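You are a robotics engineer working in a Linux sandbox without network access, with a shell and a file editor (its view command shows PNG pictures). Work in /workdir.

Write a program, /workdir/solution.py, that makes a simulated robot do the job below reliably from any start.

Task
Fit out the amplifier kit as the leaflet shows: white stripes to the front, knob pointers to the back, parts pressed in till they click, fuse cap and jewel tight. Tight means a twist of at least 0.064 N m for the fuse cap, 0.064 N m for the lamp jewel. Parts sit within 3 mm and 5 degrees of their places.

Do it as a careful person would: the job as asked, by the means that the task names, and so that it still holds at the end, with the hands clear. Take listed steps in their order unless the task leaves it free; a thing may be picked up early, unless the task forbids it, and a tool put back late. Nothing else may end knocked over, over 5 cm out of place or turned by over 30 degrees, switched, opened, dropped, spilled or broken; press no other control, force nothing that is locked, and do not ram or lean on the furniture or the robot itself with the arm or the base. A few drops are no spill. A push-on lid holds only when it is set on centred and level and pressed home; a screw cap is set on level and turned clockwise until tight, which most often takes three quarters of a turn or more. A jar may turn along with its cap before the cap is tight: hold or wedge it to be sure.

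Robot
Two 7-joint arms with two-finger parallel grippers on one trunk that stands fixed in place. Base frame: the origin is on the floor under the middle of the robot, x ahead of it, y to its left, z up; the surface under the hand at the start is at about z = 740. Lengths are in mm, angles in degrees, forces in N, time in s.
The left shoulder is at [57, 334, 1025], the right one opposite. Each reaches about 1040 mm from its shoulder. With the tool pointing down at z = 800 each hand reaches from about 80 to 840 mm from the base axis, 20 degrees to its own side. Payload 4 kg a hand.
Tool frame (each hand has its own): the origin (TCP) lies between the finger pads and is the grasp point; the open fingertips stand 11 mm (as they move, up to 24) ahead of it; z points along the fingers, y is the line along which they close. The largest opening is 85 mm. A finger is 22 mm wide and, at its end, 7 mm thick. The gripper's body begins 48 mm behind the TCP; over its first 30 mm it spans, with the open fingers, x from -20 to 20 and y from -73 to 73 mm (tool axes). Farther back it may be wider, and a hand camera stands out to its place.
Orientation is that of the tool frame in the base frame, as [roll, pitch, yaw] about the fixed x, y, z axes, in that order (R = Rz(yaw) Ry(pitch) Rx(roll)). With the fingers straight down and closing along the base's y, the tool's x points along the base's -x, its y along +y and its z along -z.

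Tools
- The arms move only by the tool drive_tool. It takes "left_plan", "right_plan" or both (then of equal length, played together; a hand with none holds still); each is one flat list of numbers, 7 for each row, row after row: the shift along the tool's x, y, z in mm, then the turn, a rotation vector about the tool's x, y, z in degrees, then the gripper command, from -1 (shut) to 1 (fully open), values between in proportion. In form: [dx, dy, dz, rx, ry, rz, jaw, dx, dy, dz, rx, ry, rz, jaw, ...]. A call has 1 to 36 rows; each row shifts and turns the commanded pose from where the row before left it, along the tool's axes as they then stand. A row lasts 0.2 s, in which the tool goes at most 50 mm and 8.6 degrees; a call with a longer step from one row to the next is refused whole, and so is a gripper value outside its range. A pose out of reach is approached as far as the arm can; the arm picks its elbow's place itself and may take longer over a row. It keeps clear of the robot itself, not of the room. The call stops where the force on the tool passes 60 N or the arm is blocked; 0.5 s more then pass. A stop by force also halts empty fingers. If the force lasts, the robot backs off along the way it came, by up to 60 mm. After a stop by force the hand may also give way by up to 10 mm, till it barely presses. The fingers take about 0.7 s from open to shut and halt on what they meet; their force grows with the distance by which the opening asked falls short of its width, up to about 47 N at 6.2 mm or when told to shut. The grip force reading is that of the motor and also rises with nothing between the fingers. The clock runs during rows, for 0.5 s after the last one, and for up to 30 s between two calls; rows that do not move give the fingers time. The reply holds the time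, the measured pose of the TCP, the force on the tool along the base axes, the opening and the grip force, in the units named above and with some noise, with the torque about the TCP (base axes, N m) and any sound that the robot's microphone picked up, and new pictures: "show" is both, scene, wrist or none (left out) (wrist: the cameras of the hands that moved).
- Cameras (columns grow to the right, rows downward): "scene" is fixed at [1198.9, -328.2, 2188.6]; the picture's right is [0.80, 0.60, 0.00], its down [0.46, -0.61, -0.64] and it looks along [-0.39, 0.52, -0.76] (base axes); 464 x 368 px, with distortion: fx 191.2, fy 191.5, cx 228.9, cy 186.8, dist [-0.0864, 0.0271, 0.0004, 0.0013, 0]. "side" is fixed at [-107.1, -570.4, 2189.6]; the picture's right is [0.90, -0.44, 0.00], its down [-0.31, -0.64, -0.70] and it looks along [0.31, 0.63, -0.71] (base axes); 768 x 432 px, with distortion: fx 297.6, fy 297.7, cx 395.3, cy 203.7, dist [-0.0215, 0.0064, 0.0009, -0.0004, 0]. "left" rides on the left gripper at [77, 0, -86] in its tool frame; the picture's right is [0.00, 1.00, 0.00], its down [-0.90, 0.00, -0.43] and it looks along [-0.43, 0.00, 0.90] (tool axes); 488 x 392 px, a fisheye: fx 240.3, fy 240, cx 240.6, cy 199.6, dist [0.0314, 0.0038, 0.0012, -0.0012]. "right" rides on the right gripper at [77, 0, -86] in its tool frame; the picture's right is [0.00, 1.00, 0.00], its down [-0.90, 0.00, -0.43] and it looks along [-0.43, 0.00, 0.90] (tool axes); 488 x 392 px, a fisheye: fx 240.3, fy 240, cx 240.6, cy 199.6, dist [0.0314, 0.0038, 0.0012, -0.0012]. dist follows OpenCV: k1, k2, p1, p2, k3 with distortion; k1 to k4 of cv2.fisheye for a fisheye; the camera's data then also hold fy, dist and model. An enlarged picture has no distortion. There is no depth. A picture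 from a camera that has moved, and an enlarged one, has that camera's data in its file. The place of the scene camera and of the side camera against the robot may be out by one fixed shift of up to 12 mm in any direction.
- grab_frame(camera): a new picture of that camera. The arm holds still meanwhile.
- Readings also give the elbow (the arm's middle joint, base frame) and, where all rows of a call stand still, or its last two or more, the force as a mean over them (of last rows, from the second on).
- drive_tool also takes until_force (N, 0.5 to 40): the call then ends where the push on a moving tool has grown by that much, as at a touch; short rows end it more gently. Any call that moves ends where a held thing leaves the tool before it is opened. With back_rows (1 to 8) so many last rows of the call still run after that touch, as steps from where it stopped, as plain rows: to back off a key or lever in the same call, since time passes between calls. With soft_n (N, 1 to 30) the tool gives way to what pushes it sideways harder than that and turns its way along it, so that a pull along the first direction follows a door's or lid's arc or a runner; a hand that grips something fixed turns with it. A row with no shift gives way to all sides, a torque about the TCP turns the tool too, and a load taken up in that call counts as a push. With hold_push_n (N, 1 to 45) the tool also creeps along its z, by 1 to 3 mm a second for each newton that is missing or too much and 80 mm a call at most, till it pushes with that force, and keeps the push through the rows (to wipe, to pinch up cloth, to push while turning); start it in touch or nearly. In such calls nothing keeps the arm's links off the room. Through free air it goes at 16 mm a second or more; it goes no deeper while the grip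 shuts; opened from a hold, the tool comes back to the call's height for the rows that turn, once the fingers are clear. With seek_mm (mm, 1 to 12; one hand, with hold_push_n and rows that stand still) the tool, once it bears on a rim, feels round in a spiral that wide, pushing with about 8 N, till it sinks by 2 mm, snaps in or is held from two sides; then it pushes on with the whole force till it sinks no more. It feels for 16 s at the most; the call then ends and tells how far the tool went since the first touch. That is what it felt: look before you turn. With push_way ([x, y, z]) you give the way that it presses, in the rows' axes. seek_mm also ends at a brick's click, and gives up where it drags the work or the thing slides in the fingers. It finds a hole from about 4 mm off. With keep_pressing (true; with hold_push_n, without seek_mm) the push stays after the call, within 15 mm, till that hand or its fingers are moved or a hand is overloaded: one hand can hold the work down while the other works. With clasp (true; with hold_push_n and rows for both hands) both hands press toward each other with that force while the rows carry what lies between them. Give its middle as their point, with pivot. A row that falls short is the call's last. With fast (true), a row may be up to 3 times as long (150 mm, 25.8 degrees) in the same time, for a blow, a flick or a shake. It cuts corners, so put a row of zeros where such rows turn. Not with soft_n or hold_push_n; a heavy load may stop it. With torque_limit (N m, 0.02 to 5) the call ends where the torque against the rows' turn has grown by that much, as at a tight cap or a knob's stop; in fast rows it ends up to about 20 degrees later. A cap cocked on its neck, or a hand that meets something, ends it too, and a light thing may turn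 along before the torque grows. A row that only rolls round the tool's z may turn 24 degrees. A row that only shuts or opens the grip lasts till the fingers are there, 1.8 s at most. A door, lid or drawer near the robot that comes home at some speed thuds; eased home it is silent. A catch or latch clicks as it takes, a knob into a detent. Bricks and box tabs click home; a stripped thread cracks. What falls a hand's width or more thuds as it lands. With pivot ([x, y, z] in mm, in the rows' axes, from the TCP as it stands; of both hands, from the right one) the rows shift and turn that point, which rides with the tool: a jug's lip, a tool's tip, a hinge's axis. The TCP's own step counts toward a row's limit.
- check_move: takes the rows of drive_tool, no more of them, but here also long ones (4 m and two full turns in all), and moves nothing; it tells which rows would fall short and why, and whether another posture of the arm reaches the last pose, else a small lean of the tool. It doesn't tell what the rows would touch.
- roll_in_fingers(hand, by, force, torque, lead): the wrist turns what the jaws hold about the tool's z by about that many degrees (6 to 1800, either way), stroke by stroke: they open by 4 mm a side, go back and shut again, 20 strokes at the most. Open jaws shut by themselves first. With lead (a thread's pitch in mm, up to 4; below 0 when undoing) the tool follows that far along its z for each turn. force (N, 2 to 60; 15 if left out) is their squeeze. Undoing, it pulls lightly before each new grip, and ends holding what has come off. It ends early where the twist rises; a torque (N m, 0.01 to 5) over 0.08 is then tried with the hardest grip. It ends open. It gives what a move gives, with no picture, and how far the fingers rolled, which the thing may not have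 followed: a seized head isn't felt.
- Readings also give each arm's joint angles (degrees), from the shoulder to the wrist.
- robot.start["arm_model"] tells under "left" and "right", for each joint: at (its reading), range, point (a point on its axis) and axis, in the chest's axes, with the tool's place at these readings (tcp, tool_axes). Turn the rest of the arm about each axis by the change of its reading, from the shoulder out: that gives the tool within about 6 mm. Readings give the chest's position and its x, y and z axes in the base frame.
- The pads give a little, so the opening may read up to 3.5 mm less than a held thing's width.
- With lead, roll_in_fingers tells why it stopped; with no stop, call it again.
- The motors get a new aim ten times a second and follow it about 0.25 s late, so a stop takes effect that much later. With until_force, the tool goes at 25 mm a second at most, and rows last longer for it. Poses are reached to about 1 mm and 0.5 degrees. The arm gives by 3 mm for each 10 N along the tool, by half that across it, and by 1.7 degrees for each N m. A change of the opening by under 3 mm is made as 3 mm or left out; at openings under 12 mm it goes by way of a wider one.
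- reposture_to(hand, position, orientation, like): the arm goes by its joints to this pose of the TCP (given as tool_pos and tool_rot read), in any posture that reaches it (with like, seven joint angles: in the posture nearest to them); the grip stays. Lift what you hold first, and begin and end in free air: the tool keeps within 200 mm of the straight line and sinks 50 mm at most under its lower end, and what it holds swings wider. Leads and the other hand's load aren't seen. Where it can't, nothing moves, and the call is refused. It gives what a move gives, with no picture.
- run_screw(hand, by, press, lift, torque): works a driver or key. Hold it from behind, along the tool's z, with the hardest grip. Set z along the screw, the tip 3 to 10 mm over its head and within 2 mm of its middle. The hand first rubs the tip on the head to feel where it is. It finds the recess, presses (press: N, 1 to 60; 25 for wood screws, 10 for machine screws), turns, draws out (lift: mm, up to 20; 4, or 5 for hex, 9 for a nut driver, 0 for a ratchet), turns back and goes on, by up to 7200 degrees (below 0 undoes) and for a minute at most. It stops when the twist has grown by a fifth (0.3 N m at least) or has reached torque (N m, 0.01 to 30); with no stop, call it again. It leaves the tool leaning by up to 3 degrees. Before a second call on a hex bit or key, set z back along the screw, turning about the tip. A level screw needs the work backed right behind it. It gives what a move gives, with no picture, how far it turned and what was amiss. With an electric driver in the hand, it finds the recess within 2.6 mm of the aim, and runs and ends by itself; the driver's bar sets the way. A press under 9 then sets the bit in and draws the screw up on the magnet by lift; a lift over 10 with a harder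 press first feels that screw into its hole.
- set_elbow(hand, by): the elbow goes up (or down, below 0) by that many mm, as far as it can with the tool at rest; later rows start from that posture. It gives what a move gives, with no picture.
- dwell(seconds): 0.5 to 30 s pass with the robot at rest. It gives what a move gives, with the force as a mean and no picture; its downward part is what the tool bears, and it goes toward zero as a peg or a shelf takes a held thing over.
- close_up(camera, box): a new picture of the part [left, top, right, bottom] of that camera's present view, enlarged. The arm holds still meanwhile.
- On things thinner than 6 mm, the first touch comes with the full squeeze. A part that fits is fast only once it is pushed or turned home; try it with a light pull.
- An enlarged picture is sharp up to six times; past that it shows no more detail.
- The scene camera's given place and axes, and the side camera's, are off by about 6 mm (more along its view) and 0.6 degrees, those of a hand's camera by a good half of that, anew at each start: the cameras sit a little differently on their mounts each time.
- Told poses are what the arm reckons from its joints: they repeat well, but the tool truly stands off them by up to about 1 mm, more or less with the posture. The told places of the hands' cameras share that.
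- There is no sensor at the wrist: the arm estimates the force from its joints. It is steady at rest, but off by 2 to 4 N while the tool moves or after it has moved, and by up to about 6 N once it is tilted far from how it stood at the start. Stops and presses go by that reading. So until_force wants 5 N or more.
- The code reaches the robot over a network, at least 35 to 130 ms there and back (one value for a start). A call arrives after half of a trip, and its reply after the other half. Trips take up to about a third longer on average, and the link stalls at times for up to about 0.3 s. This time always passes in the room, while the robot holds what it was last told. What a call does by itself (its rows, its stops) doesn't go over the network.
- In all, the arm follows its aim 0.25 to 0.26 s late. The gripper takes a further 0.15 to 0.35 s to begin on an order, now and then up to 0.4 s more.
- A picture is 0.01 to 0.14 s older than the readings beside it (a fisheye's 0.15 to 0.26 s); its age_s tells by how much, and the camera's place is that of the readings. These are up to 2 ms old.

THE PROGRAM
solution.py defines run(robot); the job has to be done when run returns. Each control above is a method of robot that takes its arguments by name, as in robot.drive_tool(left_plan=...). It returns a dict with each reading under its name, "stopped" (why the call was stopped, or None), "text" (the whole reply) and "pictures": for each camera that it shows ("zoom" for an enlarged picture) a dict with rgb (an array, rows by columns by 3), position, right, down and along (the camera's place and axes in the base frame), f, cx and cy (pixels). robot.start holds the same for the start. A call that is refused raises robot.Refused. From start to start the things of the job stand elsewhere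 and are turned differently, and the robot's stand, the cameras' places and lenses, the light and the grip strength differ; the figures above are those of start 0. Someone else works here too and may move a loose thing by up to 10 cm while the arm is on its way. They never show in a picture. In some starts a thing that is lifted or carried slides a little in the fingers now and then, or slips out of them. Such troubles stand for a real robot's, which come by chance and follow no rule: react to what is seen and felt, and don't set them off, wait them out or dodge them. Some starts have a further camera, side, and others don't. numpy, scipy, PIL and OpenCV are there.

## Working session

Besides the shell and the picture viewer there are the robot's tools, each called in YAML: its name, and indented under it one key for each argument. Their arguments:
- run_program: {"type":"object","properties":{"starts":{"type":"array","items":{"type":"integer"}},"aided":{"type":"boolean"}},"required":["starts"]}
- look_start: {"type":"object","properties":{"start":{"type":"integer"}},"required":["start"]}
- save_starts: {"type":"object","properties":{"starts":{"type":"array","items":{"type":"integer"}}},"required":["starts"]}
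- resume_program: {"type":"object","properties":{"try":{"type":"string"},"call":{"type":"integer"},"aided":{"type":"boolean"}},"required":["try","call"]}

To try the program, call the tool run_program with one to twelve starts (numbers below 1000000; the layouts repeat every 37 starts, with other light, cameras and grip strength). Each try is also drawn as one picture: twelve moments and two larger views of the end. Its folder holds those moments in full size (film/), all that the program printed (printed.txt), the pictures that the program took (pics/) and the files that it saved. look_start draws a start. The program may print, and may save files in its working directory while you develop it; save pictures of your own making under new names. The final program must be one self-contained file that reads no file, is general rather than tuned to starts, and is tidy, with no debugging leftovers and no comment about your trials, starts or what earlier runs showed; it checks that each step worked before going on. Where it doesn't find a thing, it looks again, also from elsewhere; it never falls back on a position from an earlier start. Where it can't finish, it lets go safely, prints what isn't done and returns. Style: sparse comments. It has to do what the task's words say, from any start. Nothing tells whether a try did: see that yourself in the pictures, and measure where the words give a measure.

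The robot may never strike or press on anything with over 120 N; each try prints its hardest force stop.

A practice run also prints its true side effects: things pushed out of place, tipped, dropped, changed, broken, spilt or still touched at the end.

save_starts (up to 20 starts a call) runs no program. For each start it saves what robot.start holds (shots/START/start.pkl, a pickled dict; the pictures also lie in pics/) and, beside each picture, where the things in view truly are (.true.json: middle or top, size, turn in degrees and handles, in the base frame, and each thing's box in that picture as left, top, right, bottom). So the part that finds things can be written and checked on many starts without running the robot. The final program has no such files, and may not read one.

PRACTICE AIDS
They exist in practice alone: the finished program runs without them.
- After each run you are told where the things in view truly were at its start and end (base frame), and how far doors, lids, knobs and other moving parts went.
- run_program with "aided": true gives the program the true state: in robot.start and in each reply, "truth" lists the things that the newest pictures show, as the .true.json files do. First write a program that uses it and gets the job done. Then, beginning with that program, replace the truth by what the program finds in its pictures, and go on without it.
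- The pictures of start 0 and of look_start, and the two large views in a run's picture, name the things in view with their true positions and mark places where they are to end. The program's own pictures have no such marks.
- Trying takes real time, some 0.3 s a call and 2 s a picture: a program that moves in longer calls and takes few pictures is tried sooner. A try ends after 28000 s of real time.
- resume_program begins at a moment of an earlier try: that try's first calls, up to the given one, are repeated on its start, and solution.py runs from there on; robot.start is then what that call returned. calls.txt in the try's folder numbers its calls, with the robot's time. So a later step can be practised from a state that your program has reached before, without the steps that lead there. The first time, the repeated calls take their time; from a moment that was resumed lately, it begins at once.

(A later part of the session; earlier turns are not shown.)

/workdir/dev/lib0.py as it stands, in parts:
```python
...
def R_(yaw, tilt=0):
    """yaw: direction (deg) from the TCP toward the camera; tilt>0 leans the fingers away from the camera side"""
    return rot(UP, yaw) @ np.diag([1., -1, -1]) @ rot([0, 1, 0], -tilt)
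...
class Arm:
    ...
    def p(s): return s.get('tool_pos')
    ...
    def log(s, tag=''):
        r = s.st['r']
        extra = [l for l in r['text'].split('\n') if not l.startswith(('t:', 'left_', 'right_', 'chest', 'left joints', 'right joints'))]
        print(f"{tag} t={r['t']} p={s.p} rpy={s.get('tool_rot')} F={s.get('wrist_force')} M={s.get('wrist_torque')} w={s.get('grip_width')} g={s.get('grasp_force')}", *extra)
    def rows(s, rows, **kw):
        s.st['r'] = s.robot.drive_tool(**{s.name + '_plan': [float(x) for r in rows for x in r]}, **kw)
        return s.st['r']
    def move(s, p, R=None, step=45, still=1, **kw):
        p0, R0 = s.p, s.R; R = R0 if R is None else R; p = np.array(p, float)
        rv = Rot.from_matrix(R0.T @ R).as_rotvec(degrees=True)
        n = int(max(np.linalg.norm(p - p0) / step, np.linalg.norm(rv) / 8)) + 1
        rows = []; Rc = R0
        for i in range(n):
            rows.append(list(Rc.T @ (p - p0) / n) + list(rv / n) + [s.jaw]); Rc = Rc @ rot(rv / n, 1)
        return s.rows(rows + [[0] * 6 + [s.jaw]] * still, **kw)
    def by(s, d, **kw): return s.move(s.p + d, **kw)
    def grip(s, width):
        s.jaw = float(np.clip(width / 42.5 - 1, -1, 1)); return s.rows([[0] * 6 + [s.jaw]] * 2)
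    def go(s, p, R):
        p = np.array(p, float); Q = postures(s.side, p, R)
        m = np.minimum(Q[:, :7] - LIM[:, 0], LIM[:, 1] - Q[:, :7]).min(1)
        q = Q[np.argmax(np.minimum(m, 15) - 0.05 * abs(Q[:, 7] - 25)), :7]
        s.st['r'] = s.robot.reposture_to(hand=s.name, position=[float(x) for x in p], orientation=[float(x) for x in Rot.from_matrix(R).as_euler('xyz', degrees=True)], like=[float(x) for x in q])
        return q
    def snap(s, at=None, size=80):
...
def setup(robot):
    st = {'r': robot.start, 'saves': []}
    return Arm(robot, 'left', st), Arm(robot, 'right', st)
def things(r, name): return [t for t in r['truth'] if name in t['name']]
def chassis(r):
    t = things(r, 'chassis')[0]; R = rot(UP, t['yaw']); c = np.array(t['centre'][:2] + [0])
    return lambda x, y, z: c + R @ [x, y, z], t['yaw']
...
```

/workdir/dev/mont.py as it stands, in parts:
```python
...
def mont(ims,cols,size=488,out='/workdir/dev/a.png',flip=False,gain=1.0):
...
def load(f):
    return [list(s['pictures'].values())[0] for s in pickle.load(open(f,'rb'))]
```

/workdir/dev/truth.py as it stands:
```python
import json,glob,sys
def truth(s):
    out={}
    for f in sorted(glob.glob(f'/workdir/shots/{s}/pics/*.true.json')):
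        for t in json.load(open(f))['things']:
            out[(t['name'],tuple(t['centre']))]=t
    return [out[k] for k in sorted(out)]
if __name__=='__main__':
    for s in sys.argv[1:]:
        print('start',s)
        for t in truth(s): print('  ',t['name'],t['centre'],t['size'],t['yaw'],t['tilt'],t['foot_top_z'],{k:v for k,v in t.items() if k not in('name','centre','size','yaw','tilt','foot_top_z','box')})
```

View /workdir/dev/a.png

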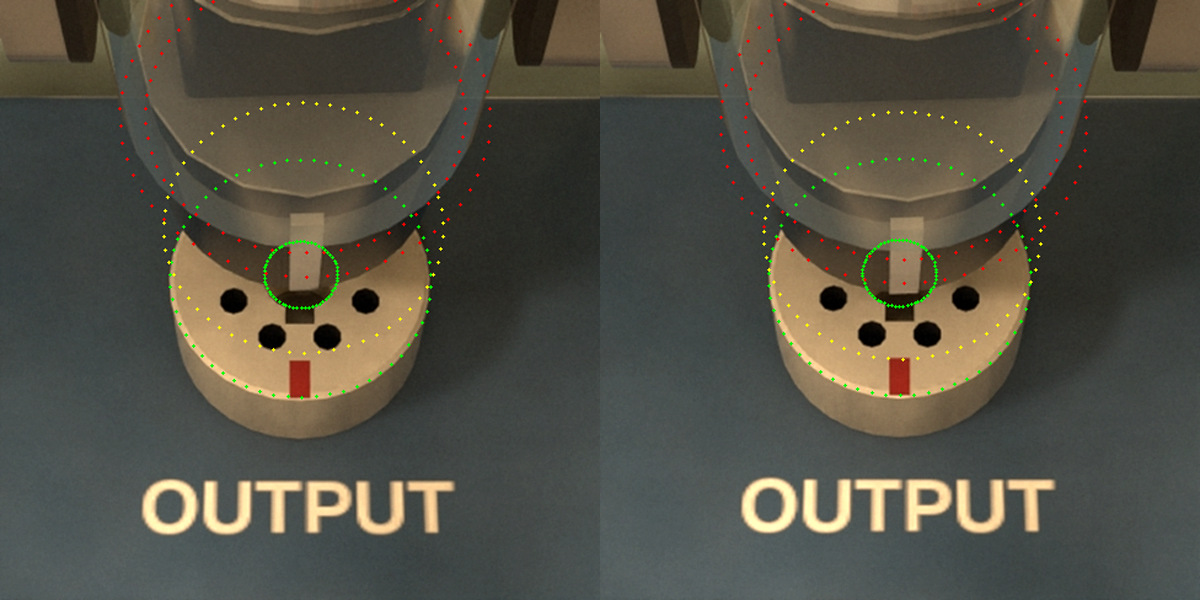

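```bash
cd /workdir; echo ------; cat dev/lib0.py; echo -----; diff dev/lib0.py solution.py
```

```text
------
import numpy as np, pickle
from scipy.spatial.transform import Rotation as Rot
np.set_printoptions(precision=2, suppress=True, linewidth=170)
UP = np.array([0., 0, 1])
def rot(axis, deg):
    return Rot.from_rotvec(np.asarray(axis, float) * deg, degrees=True).as_matrix()
def R_(yaw, tilt=0):
    """yaw: direction (deg) from the TCP toward the camera; tilt>0 leans the fingers away from the camera side"""
    return rot(UP, yaw) @ np.diag([1., -1, -1]) @ rot([0, 1, 0], -tilt)
LIM = np.array([[-175, 175], [-126, 126], [-175, 175], [2, 145], [-175, 175], [-117, 117], [-175, 175]])
def wrap(a): return (np.asarray(a) + 180) % 360 - 180
def postures(side, p, R):
    M = np.diag([1., side, 1]); p = M @ p; R = M @ R @ np.diag([1., side, 1])
    S = np.array([60, 332, 1025.]); W = p - 309.5 * R[:, 2]; d = W - S; L = np.linalg.norm(d)
    a, b = 420.8, 314.4
    if L > a + b - 1 or L < 245: return np.zeros((0, 8))
    u = d / L; v = UP - u * u[2]; v /= np.linalg.norm(v); w = np.cross(v, u)
    k = (a * a - b * b + L * L) / (2 * L); out = []
    for psi in np.radians(np.arange(-60, 81, 5)):
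        E = k * u + np.sqrt(a * a - k * k) * (v * np.cos(psi) + w * np.sin(psi))
        e, f = E / a, (d - E) / b
        q1 = np.degrees(np.arctan2(e[1], e[0])); q2 = np.degrees(np.arccos(e[2]))
        A = rot(UP, q1) @ rot([0, 1, 0], q2); g = A.T @ f
        q3 = np.degrees(np.arctan2(g[1], g[0])); q4 = np.degrees(np.arccos(g[2]))
        A = A @ rot(UP, q3) @ rot([0, 1, 0], q4); G = A.T @ R @ np.diag([-1., -1, 1])
        q5 = np.degrees(np.arctan2(G[1, 2], G[0, 2])); q6 = np.degrees(np.arccos(G[2, 2])); q7 = np.degrees(np.arctan2(G[2, 1], -G[2, 0]))
        out.append([-q1, q2, q3, q4, q5, q6, q7, np.degrees(psi)])
    return np.array(out)
class Arm:
    def __init__(s, robot, name, st):
        s.robot, s.name, s.st = robot, name, st; s.side = 1 if name == 'left' else -1; s.jaw = 1. if s.get('grip_width') > 84 else -1.
    def get(s, k): return np.array(s.st['r'][s.name + '_' + k])
    @property
    def p(s): return s.get('tool_pos')
    @property
    def R(s): return Rot.from_euler('xyz', s.get('tool_rot'), degrees=True).as_matrix()
    def log(s, tag=''):
        r = s.st['r']
        extra = [l for l in r['text'].split('\n') if not l.startswith(('t:', 'left_', 'right_', 'chest', 'left joints', 'right joints'))]
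        print(f"{tag} t={r['t']} p={s.p} rpy={s.get('tool_rot')} F={s.get('wrist_force')} M={s.get('wrist_torque')} w={s.get('grip_width')} g={s.get('grasp_force')}", *extra)
    def rows(s, rows, **kw):
        s.st['r'] = s.robot.drive_tool(**{s.name + '_plan': [float(x) for r in rows for x in r]}, **kw)
        return s.st['r']
    def move(s, p, R=None, step=45, still=1, **kw):
        p0, R0 = s.p, s.R; R = R0 if R is None else R; p = np.array(p, float)
        rv = Rot.from_matrix(R0.T @ R).as_rotvec(degrees=True)
        n = int(max(np.linalg.norm(p - p0) / step, np.linalg.norm(rv) / 8)) + 1
        rows = []; Rc = R0
        for i in range(n):
            rows.append(list(Rc.T @ (p - p0) / n) + list(rv / n) + [s.jaw]); Rc = Rc @ rot(rv / n, 1)
        return s.rows(rows + [[0] * 6 + [s.jaw]] * still, **kw)
    def by(s, d, **kw): return s.move(s.p + d, **kw)
    def grip(s, width):
        s.jaw = float(np.clip(width / 42.5 - 1, -1, 1)); return s.rows([[0] * 6 + [s.jaw]] * 2)
    def go(s, p, R):
        p = np.array(p, float); Q = postures(s.side, p, R)
        m = np.minimum(Q[:, :7] - LIM[:, 0], LIM[:, 1] - Q[:, :7]).min(1)
        q = Q[np.argmax(np.minimum(m, 15) - 0.05 * abs(Q[:, 7] - 25)), :7]
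        s.st['r'] = s.robot.reposture_to(hand=s.name, position=[float(x) for x in p], orientation=[float(x) for x in Rot.from_matrix(R).as_euler('xyz', degrees=True)], like=[float(x) for x in q])
        return q
    def snap(s, at=None, size=80):
        if at is None: r = s.robot.grab_frame(camera=s.name)
        else:
            q = s.R.T @ (np.array(at, float) - s.p) - np.array([77, 0, -86])
            c = np.array([q[1], q @ [-0.903, 0, -0.429], q @ [-0.429, 0, 0.903]])
            rr = np.hypot(c[0], c[1]); th = np.arctan2(rr, c[2]); d = th * (1 + 0.0314 * th ** 2)
            u, v = 240.6 + 240 * d * c[0] / rr, 199.6 + 240 * d * c[1] / rr; k = size / np.linalg.norm(c) * 120
            r = s.robot.close_up(camera=s.name, box=[int(max(0, u - k)), int(max(0, v - k)), int(min(487, u + k)), int(min(391, v + k))])
        r = dict(r); r['hand'] = s.name; r['reading'] = {k: v for k, v in s.st['r'].items() if k.startswith(s.name)}
        s.st['saves'].append(r); pickle.dump(s.st['saves'], open('saves.pkl', 'wb'))
        return r
def setup(robot):
    st = {'r': robot.start, 'saves': []}
    return Arm(robot, 'left', st), Arm(robot, 'right', st)
def things(r, name): return [t for t in r['truth'] if name in t['name']]
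def chassis(r):
    t = things(r, 'chassis')[0]; R = rot(UP, t['yaw']); c = np.array(t['centre'][:2] + [0])
    return lambda x, y, z: c + R @ [x, y, z], t['yaw']
import cv2
from scipy.optimize import least_squares
def project(p, X):
    X=np.asarray(X,float)-p['position']
    c=np.stack([X@p['right'],X@p['down'],X@p['along']],-1)
    if p.get('model')=='fisheye':
        r=np.hypot(c[...,0],c[...,1])+1e-9; th=np.arctan2(r,c[...,2]); k=p['dist']; t2=th*th
        d=th*(1+t2*(k[0]+t2*(k[1]+t2*(k[2]+t2*k[3]))))/r
    else: d=1/c[...,2]
    return np.stack([p['cx']-0.5+p['f']*c[...,0]*d, p['cy']-0.5+p.get('fy',p['f'])*c[...,1]*d],-1)
def corr(p,d):
    B=np.stack([p['right'],p['down'],p['along']],1); U,_,V=np.linalg.svd(B); B=U@V
    q=dict(p); q['position']=p['position']+B@d[:3]; B=B@Rot.from_rotvec(d[3:6],degrees=True).as_matrix()
    q['right'],q['down'],q['along']=B.T
    return q
def patch(p,c,R,half,res):
    g=np.arange(-half,half+res/2,res); X=c+g[None,:,None]*R[:,0]+g[:,None,None]*R[:,1]
    uv=project(p,X).astype(np.float32); h,w=p['rgb'].shape[:2]
    return cv2.remap(p['rgb'],uv[...,0],uv[...,1],cv2.INTER_CUBIC), ((uv>0).all() and (uv[...,0]<w).all() and (uv[...,1]<h).all())
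def find(p,c,R,srch=8):
    res=0.25
    g=np.arange(-11.5,11.6,res); x,y=np.meshgrid(g,g); T=np.ones_like(x)
    for a in np.radians(np.arange(22.5,360,45)): T*=np.clip((np.hypot(x-8.73*np.cos(a),y-8.73*np.sin(a))-1.7)/0.6+0.5,0,1)
    M=((np.hypot(x,y)>6)&~((abs(x)<3)&(y<0)&(y>-7.5))&(np.hypot(x,y)<11.5)).astype(np.float32); T=T.astype(np.float32)
    o,ok=patch(p,c,R,11.5+srch,res)
    if not ok: return
    m=np.nan_to_num(cv2.matchTemplate(o[...,0].astype(np.float32),T,cv2.TM_CCOEFF_NORMED,mask=M))
    j,i=np.unravel_index(m.argmax(),m.shape)
    if m[j,i]<0.7 or min(i,j)<1 or max(i,j)>len(m)-2: return
    f=lambda a,b,c:0.5*(a-c)/(a-2*b+c)
    return c+R@[(i+f(*m[j,i-1:i+2]))*res-srch,(j+f(*m[j-1:j+2,i]))*res-srch,0]
SO=np.array([(-72,64),(0,64),(72,64),(-160,-8),(-90,-4),(-30,-4),(30,-4),(90,-4),(160,-8)],float)
def calibrate(robot,L,R):
    C,cy=chassis(robot.start); V=[]
    R.go([330,-400,1000], R_(180))
    for A in (L,R):
        for (x,y,z,yaw) in ((0,10,960,-90),(0,0,930,-20),(0,0,930,-160)):
            A.go(C(x,y,z), R_(cy+yaw)); A.rows([[0]*6+[1]]*2)
            V.append((A is R,A.snap(C(x,y,806),240)['pictures']['zoom']))
        A.go([330,400*A.side,1000], R_(180))
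    x=np.r_[np.zeros(12),C(0,0,0)[:2],cy]
    W=lambda x: np.r_[x[12:14],0]+np.c_[SO,np.full(9,811)]@rot(UP,x[14]).T
    for it in range(2):
        obs=[]
        for n,(h,p) in enumerate(V):
            q=corr(p,x[6*h:6*h+6])
            for k,c in enumerate(W(x)):
                m=find(q,c,rot(UP,x[14]))
                if m is not None: obs.append((n,k,project(q,m),np.linalg.norm(m-q['position'])/q['f']))
        def f(x):
            Q=[corr(p,x[6*h:6*h+6]) for h,p in V]; w=W(x)
            return np.concatenate([(project(Q[n],w[k])-uv)*sc for n,k,uv,sc in obs])
        r=least_squares(f,x,loss='soft_l1',f_scale=0.5); x=r.x
    print('cal',len(obs),np.sqrt(np.mean(r.fun**2)),list(x.round(3)))
    return x
-----
133a134,157
> def run(robot):
>     L, R = setup(robot); T = robot.start
>     x = calibrate(robot,L,R); cy = x[14]
>     C = lambda a,b,z: np.r_[x[12:14],0]+rot(UP,cy)@[a,b,z]
>     def pick(A,p,yaw,zg,w,w2=None):
>         A.grip(w); A.go([p[0],p[1],930], R_(yaw+90 if abs(A.side*0+wrap(yaw+90-180))<100 else yaw-90)); A.move([p[0],p[1],zg], still=3); A.grip(0); A.grip(w)
>         A.move([p[0],p[1],zg+45]); A.move([p[0],p[1],zg+45], R_(yaw)); A.move([p[0],p[1],zg], R_(yaw), still=3); A.grip(0); A.log('grip'); z=A.p[2]
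>         A.move([p[0],p[1],950]); return z
>     def probe(A,s,zt,offs,depth=14):
>         for dx,dy,da in offs:
>             A.move(s+rot(UP,cy)@[dx,dy,0]+[0,0,zt+2],R_(cy-90+da),still=3); F0=A.get('wrist_force')
>             A.by([0,0,-depth],step=1,until_force=7)
>             print('probe',dx,dy,da,'sunk',round(s[2]+zt-A.p[2],1),'lat',(A.p-s)@rot(UP,cy)[:,:2],'F',A.get('wrist_force')-F0,[l for l in A.st['r']['text'].split('\n') if 'ound' in l or 'lick' in l])
>             A.move(np.r_[A.p[:2],s[2]+zt+2])
>     o = sorted(things(T,'output'), key=lambda t:t['centre'][1])[0]
>     z = pick(L,o['centre'],o['yaw']-90,830,55); zt = z-745.4
>     s = C(0,64,811); L.go(s+[0,0,150], R_(cy-90))
>     probe(L,s,zt,[(3,0,0),(2,0,0),(1.5,0,0),(1,0,0),(-1,0,0),(-1.5,0,0),(-2,0,0),(0,1,0),(0,1.5,0),(0,2,0),(0,-1,0),(0,-1.5,0),(0,-2,0),(0,0,0),(0,0,4),(0,0,8),(0,0,12),(0,0,20),(0,0,-8),(0,0,-12)])
>     L.move(s+[0,0,zt+2],R_(cy-90),still=3); L.snap(s,70)
>     L.by([0,0,-16],step=1,until_force=7); L.log('touch')
>     for i in range(14):
>         L.rows([[0,0,1,0,0,0,L.jaw]]+[[0]*6+[L.jaw]]*2); L.log('push')
>     L.snap(s,70)
>     L.by([0,0,0.01]); L.grip(60); L.by([0,0,60]); print(things(L.snap(s,100),'output'))
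```

```bash
cd /workdir; ls; ls dev runs; cat dev/mont.py; cat runs/010_start16/printed.txt | head -120
```

```text
dev
pics
runs
shots
solution.py
start0
dev:
a.png
b.png
ba.pkl
ba.py
ba2.py
cam.py
head.py
lib0.py
mont.py
summ.py
truth.py

runs:
003_start0
004_start0
005_start0
006_start0
006_start1
006_start10
006_start11
006_start2
006_start3
006_start4
006_start5
006_start6
006_start7
006_start8
006_start9
007_start16
008_start30
009_start30
010_start16
import cv2,numpy as np,pickle
def mont(ims,cols,size=488,out='/workdir/dev/a.png',flip=False,gain=1.0):
    t=[]
    for a in ims:
        if flip: a=a[::-1,::-1]
        h,w=a.shape[:2]; s=size/max(h,w)
        b=cv2.resize(np.ascontiguousarray(a),(int(w*s),int(h*s)),interpolation=cv2.INTER_CUBIC if s>1 else cv2.INTER_AREA)
        if b.ndim==2: b=np.dstack([b]*3)
        c=np.zeros((size,size,3),np.uint8); c[:b.shape[0],:b.shape[1]]=np.clip(b*gain,0,255); t.append(c)
    while len(t)%cols: t.append(np.zeros_like(t[0]))
    a=np.vstack([np.hstack(t[i:i+cols]) for i in range(0,len(t),cols)])
    cv2.imwrite(out,a[...,::-1])
def load(f):
    return [list(s['pictures'].values())[0] for s in pickle.load(open(f,'rb'))]
cal 46 0.20293710230326878 [np.float64(1.403), np.float64(-2.691), np.float64(-4.725), np.float64(-0.036), np.float64(-0.272), np.float64(-0.207), np.float64(2.732), np.float64(0.2), np.float64(-3.824), np.float64(0.177), np.float64(-0.245), np.float64(0.662), np.float64(546.097), np.float64(-8.429), np.float64(-90.186)]
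grip t=103.5 p=[659.9 248.1 830.4] rpy=[-180.    -0.1  145. ] F=[-1.4 -0.6  1. ] M=[ 0.09 -0.15 -0.07] w=36.9 g=59.2
probe 3 0 0 sunk 0.9 lat [3.16 0.01] F [0.  1.8 1.8] []
probe 2 0 0 sunk 0.8 lat [ 1.86 -0.09] F [-2.3 -0.1  2. ] []
probe 1.5 0 0 sunk 1.0 lat [0.96 0.01] F [0.4 0.2 0.6] []
probe 1 0 0 sunk 1.0 lat [ 0.86 -0.09] F [ 0.8 -0.1 -1. ] []
probe -1 0 0 sunk 1.0 lat [-1.74 -0.4 ] F [ 0.6 -0.5  4.1] []
probe -1.5 0 0 sunk 1.0 lat [-1.44 -0.2 ] F [-0.2  0.2  3.3] []
probe -2 0 0 sunk 0.9 lat [-1.64 -0.1 ] F [0.2 2.  2.4] []
probe 0 1 0 sunk 0.9 lat [0.06 0.8 ] F [0.2 0.4 1.3] []
probe 0 1.5 0 sunk 0.7 lat [-0.54  1.7 ] F [-2.1  0.7  1.3] []
probe 0 2 0 sunk 0.7 lat [-0.44  1.5 ] F [-0.4 -0.6  2.1] []
probe 0 -1 0 sunk 1.0 lat [-0.03 -0.6 ] F [ 0.8 -0.1  1.5] []
probe 0 -1.5 0 sunk 0.6 lat [ 0.37 -1.6 ] F [-0.5  0.8  0.4] []
probe 0 -2 0 sunk 0.6 lat [-0.03 -0.9 ] F [0.3 0.4 3.7] []
probe 0 0 0 sunk 1.1 lat [0.16 0.1 ] F [0.3 1.2 0.6] []
probe 0 0 4 sunk 0.9 lat [0.16 0.4 ] F [-0.1 -0.1  1.8] []
probe 0 0 8 sunk 0.8 lat [-0.64  0.  ] F [-0.3 -0.8  0.7] []
probe 0 0 12 sunk 0.9 lat [0.26 0.  ] F [ 0.7 -0.1  2.1] []
probe 0 0 20 sunk 1.0 lat [-0.54 -0.1 ] F [1.5 1.5 2.1] []
probe 0 0 -8 sunk 0.9 lat [0.06 0.1 ] F [ 1.  -1.2  2.3] []
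probe 0 0 -12 sunk 0.9 lat [0.46 0.1 ] F [-0.2 -0.8  0.3] []
touch t=210.8 p=[610.   -8.8 895.1] rpy=[179.9  -0.1 179.8] F=[-1.2  1.3  1. ] M=[-0.11 -0.09 -0.11] w=36.9 g=59.5 stopped in row 9 (left hand): the force on the tool changed by as much as was asked; the commanded pose now lies on the row's line, as far along as the tool got
push t=212.0 p=[610.5  -8.7 895.1] rpy=[180.   -0.1 179.8] F=[-2.3  1.3  3.6] M=[-0.19 -0.18 -0.08] w=36.9 g=59.5
push t=213.2 p=[610.4  -8.7 895.1] rpy=[180.    0.  179.8] F=[-2.6  1.6  4.8] M=[-0.18 -0.18 -0.08] w=36.9 g=59.8
push t=214.4 p=[610.4  -8.7 895.1] rpy=[179.9   0.  179.8] F=[-2.8  1.9  6.2] M=[-0.16 -0.13 -0.08] w=36.9 g=59.2
push t=215.6 p=[610.4  -8.7 895.1] rpy=[179.9   0.  179.8] F=[-3.1  2.   7.4] M=[-0.14 -0.12 -0.07] w=36.9 g=59.6
push t=216.8 p=[610.3  -8.7 895.1] rpy=[179.9   0.  179.8] F=[-3.5  2.4  8.8] M=[-0.13 -0.12 -0.06] w=36.9 g=59.5
push t=217.9 p=[610.3  -8.7 895.1] rpy=[179.9   0.  179.8] F=[-3.8  2.6 10. ] M=[-0.11 -0.09 -0.07] w=36.9 g=59.8
push t=219.2 p=[610.3  -8.7 895.1] rpy=[179.9   0.1 179.8] F=[-4.1  2.8 11.4] M=[-0.09 -0.07 -0.06] w=36.9 g=59.9
push t=220.3 p=[610.3  -8.7 895.1] rpy=[179.9   0.1 179.8] F=[-4.4  3.1 12.8] M=[-0.08 -0.06 -0.06] w=36.9 g=60.0
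push t=221.5 p=[610.2  -8.8 895.1] rpy=[179.9   0.1 179.8] F=[-4.8  3.4 14.1] M=[-0.07 -0.04 -0.06] w=36.9 g=59.2
push t=222.7 p=[610.2  -8.8 895.1] rpy=[179.9   0.1 179.8] F=[-5.   3.5 15.4] M=[-0.03 -0.01 -0.06] w=36.9 g=60.0
push t=223.9 p=[610.2  -8.8 895.1] rpy=[179.9   0.1 179.8] F=[-5.5  3.8 16.7] M=[-0.01 -0.01 -0.05] w=36.9 g=59.7
push t=225.1 p=[610.2  -8.8 895.1] rpy=[179.9   0.1 179.8] F=[-5.8  4.1 18.1] M=[ 0.01  0.01 -0.05] w=36.9 g=60.1
push t=226.3 p=[610.2  -8.9 895.1] rpy=[179.9   0.2 179.8] F=[-6.1  4.3 19.4] M=[ 0.02  0.03 -0.05] w=36.9 g=59.9
push t=227.5 p=[610.2  -8.9 895.1] rpy=[179.9   0.2 179.8] F=[-6.4  4.6 20.8] M=[ 0.03  0.05 -0.05] w=36.9 g=60.2
[{'name': 'output valve', 'centre': [661.0, 380.0, 795.0], 'size': [37.0, 37.0, 98.0], 'yaw': -70.0, 'tilt': 0, 'foot_top_z': [745.0, 844.0]}, {'name': 'output valve', 'centre': [491.0, -14.0, 815.0], 'size': [37.0, 37.0, 98.0], 'yaw': -92.0, 'tilt': 90, 'foot_top_z': [789.0, 840.0]}]
```

```bash
cd /workdir; ls runs/010_start16 runs/010_start16/pics; python3 -c "
import sys; sys.path.insert(0,'dev')
from mont import *
P=load('runs/010_start16/saves.pkl'); print(len(P))
mont([p['rgb'] for p in P[-3:]],3,488)
"; python3 dev/truth.py 16
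```

```text
runs/010_start16:
calls.txt
film
film.png
pics
printed.txt
saves.pkl
solution.py

runs/010_start16/pics:
000_left.json
000_left.png
000_right.json
000_right.png
000_scene.json
000_scene.png
000_side.json
000_side.png
005_zoom.json
005_zoom.png
009_zoom.json
009_zoom.png
013_zoom.json
013_zoom.png
019_zoom.json
019_zoom.png
023_zoom.json
023_zoom.png
027_zoom.json
027_zoom.png
117_zoom.json
117_zoom.png
134_zoom.json
134_zoom.png
139_zoom.json
139_zoom.png
9
start 16
   amplifier chassis [546.0, -9.0, 799.0] [400.0, 200.0, 118.0] -90.0 0 [740.0, 858.0] {}
   control knob [611.0, -287.0, 755.0] [26.0, 26.0, 18.0] -65.0 0 [746.0, 764.0] {}
   mains fuse [543.0, -290.0, 762.0] [6.0, 6.0, 32.0] -90.0 0 [746.0, 778.0] {}
   output valve [660.0, 248.0, 795.0] [37.0, 37.0, 98.0] -125.0 0 [745.0, 844.0] {}
   output valve [661.0, 380.0, 795.0] [37.0, 37.0, 98.0] -70.0 0 [745.0, 844.0] {}
   plug-in capacitor [594.0, 248.0, 782.0] [33.0, 33.0, 74.0] -60.0 0 [745.0, 819.0] {}
   plug-in capacitor [595.0, 380.0, 782.0] [33.0, 33.0, 74.0] -105.0 0 [745.0, 819.0] {}
   preamp valve [528.0, 249.0, 781.0] [29.0, 29.0, 72.0] -115.0 0 [745.0, 817.0] {}
   preamp valve [529.0, 315.0, 781.0] [29.0, 29.0, 72.0] -50.0 0 [745.0, 817.0] {}
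   preamp valve [529.0, 381.0, 781.0] [29.0, 29.0, 72.0] -80.0 0 [745.0, 817.0] {}
   preamp valve [595.0, 314.0, 781.0] [29.0, 29.0, 72.0] -140.0 0 [745.0, 817.0] {}
   rectifier valve [661.0, 314.0, 797.0] [43.0, 43.0, 104.0] -40.0 0 [745.0, 849.0] {}
   valve shield [608.0, -423.0, 786.0] [37.0, 37.0, 80.0] -90.0 0 [746.0, 826.0] {}
   valve shield [674.0, -423.0, 786.0] [37.0, 37.0, 80.0] -90.0 0 [746.0, 826.0] {}
   valve shield [675.0, -357.0, 786.0] [37.0, 37.0, 80.0] -90.0 0 [746.0, 826.0] {}
   valve shield [675.0, -291.0, 786.0] [37.0, 37.0, 80.0] -90.0 0 [746.0, 826.0] {}
```

View /workdir/dev/a.png

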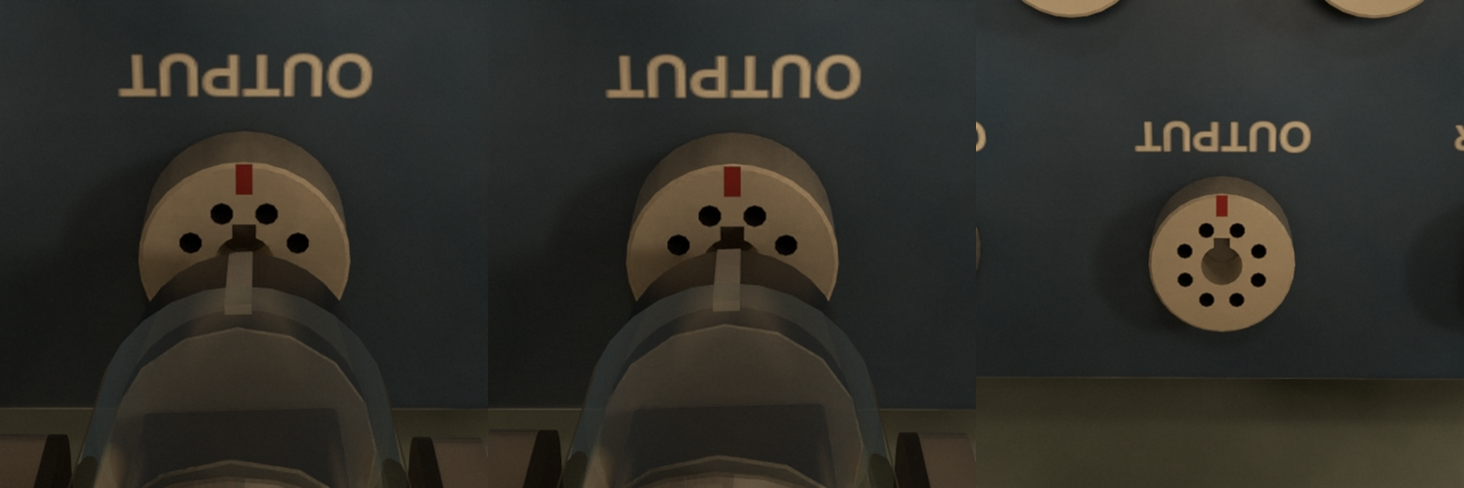

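```bash
cd /workdir; sed -n '/^def run/,$p' runs/009_start30/solution.py; cat runs/010_start16/calls.txt | sed -n 28,50p | cut -c1-200; python3 -c "
import sys; sys.path.insert(0,'dev')
from mont import *
P=load('runs/009_start30/saves.pkl'); print(len(P))
mont([p['rgb'] for p in P[:8]],4,380)
"
```

```text
def run(robot):
    L, R = setup(robot)
    C, cy = chassis(robot.start)
    def tag(r, t): L.st['saves'][-1]['tag'] = t
    R.go([330,-400,1000], R_(180))
    def look_from(B, c, az, el, dist):
        d = np.array([np.cos(np.radians(el))*np.cos(np.radians(az)), np.cos(np.radians(el))*np.sin(np.radians(az)), np.sin(np.radians(el))])
        Rb = R_(az, -(90+el+5))
        return c - d*dist - Rb @ [77,0,-86], Rb
    def show(A,B,name,p,yaw,zg,w,mid,size):
        A.grip(w); A.go([p[0],p[1],930], R_(yaw)); A.move([p[0],p[1],zg], still=3); A.grip(0); A.log(name)
        tag(A.snap([p[0],p[1],mid],size),name+' own'); A.move([p[0],p[1],930], still=1)
        A.go([620,170*A.side,1050], R_(180-70*A.side)); A.rows([[0]*6+[A.jaw]]*2)
        c = A.p+[0,0,mid-zg]
        for el in (0,35):
            pb,Rb = look_from(B,c,65*A.side,el,220)
            if el==0 and np.linalg.norm(B.p-pb)>120: B.go(pb,Rb)
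            B.move(pb,Rb,still=3); tag(B.snap(c,size),name+' side'); L.st['saves'][-1]['holder']=(A.p,A.R)
        B.move(*look_from(B,c,65*A.side,0,220))
        A.go([p[0],p[1],930], R_(yaw)); A.move([p[0],p[1],zg+0.5], still=2); A.grip(w); A.move([p[0],p[1],930])
    T = robot.start
    for name,zg,w,size in (('output',835,55,130),('rectifier',835,60,130),('capacitor',815,50,110),('preamp',812,50,100)):
        o = sorted(things(T,name), key=lambda t:t['centre'][0])[0]
        show(L,R,name,o['centre'],o['yaw']-90,zg,w,o['centre'][2],size)
    L.go([330,400,1000], R_(180)); R.go([400,-400,1000], R_(180))
    f = things(T,'fuse')[0]; F = lambda x,y: np.array(f['centre'])+rot(UP,f['yaw']+90)@[x,y,0]
    for name,p,zg,w,mid,size in (('shield',F(66,-132),825,55,786,110),('knob',F(33,-46),776,36,755,50),('fuse',F(0,0),790,25,762,50),('cap',F(0,-88),788,40,762,60),('jewel',F(2,-134),773,40,754,50)):
        show(R,L,name,p,180,zg,w,mid,size)
    pickle.dump(L.st['saves'], open('saves.pkl','wb'))
28 100.1 s drive_tool
29 101.5 s drive_tool
30 103.5 s drive_tool
31 104.9 s drive_tool
32 108.2 s reposture_to
33 109.8 s drive_tool
34 112.5 s drive_tool
35 113.5 s drive_tool
36 114.9 s drive_tool
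37 117.3 s drive_tool
38 118.3 s drive_tool
39 119.7 s drive_tool
40 122.3 s drive_tool
41 123.3 s drive_tool
42 124.7 s drive_tool
43 127.7 s drive_tool
44 128.6 s drive_tool
45 130.0 s drive_tool
46 132.3 s drive_tool
47 133.3 s drive_tool
48 134.7 s drive_tool
49 136.9 s drive_tool
50 138.0 s drive_tool
27
```

View /workdir/dev/a.png

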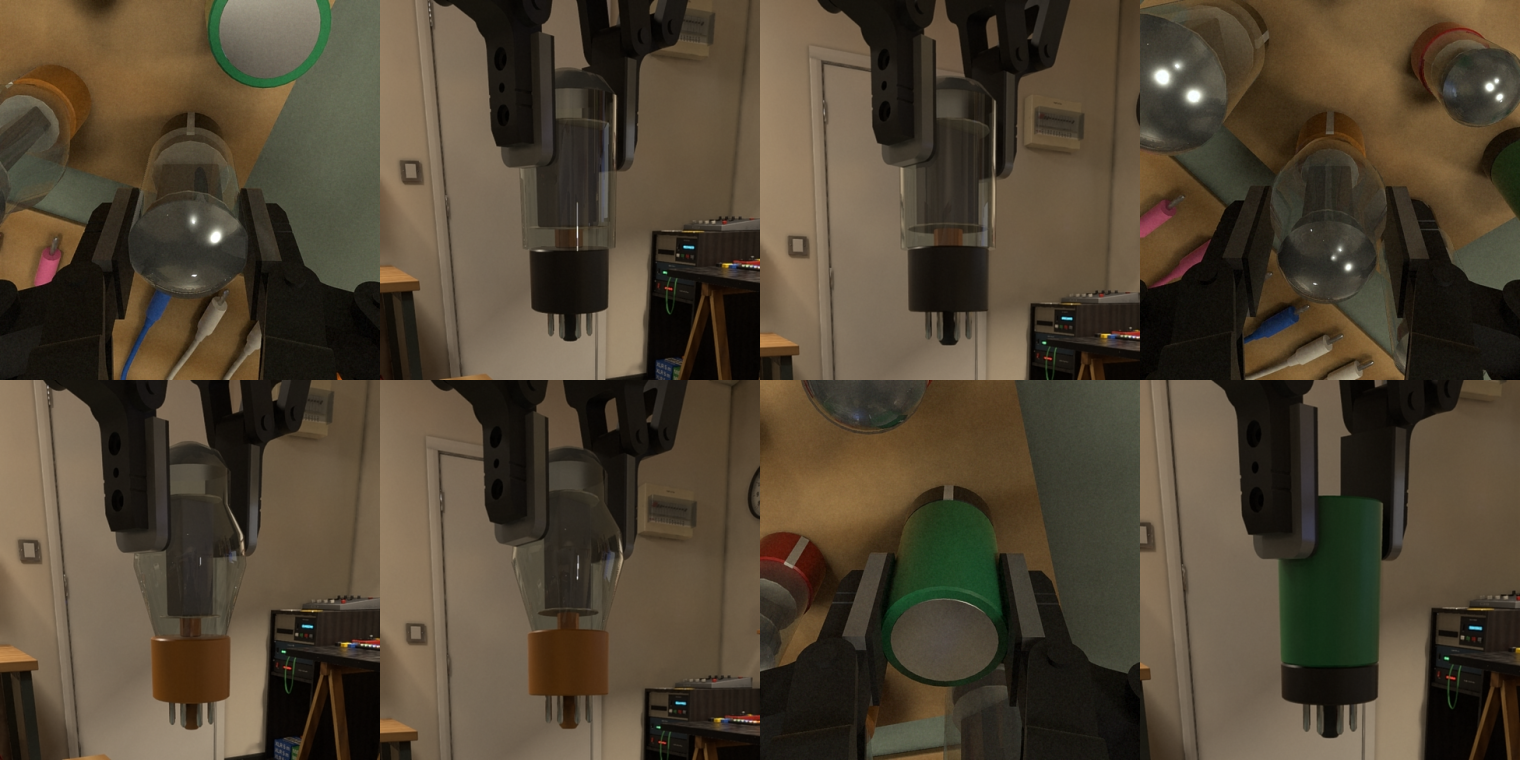

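```bash
cd /workdir; cp dev/lib0.py solution.py; cat >> solution.py <<'E'
def run(robot):
    L, R = setup(robot); T = robot.start
    C, cy = chassis(T)
    R.go([330,-400,1000], R_(180))
    def own(A,tag):
        A.rows([[0]*6+[A.jaw]]*2)
        r=A.snap(A.p+A.R@[0,0,45],110); r['tag']=tag; A.log(tag)
    o = sorted(things(T,'output'), key=lambda t:t['centre'][1])[0]
    p=o['centre']; yaw=o['yaw']-90; A=L; w=55; zg=825
    A.grip(w); A.go([p[0],p[1],930], R_(yaw)); A.move([p[0],p[1],zg], still=3); own(A,'before'); A.grip(0); own(A,'grip')
    A.move([p[0],p[1],950]); own(A,'lift')
    s = C(0,64,811); zt=zg-745.4
    L.go(s+[0,0,150], R_(cy-90)); own(A,'transit')
    L.move(s+[0,0,zt+3],R_(cy-90),still=3); own(A,'above')
    A.by([0,0,-16],step=1,until_force=7); own(A,'touch')
    A.move(s+[0,0,zt+3],R_(cy-90),still=3); own(A,'above')
    pickle.dump(L.st['saves'], open('saves.pkl','wb'))
E
```

```text
(no output)
```

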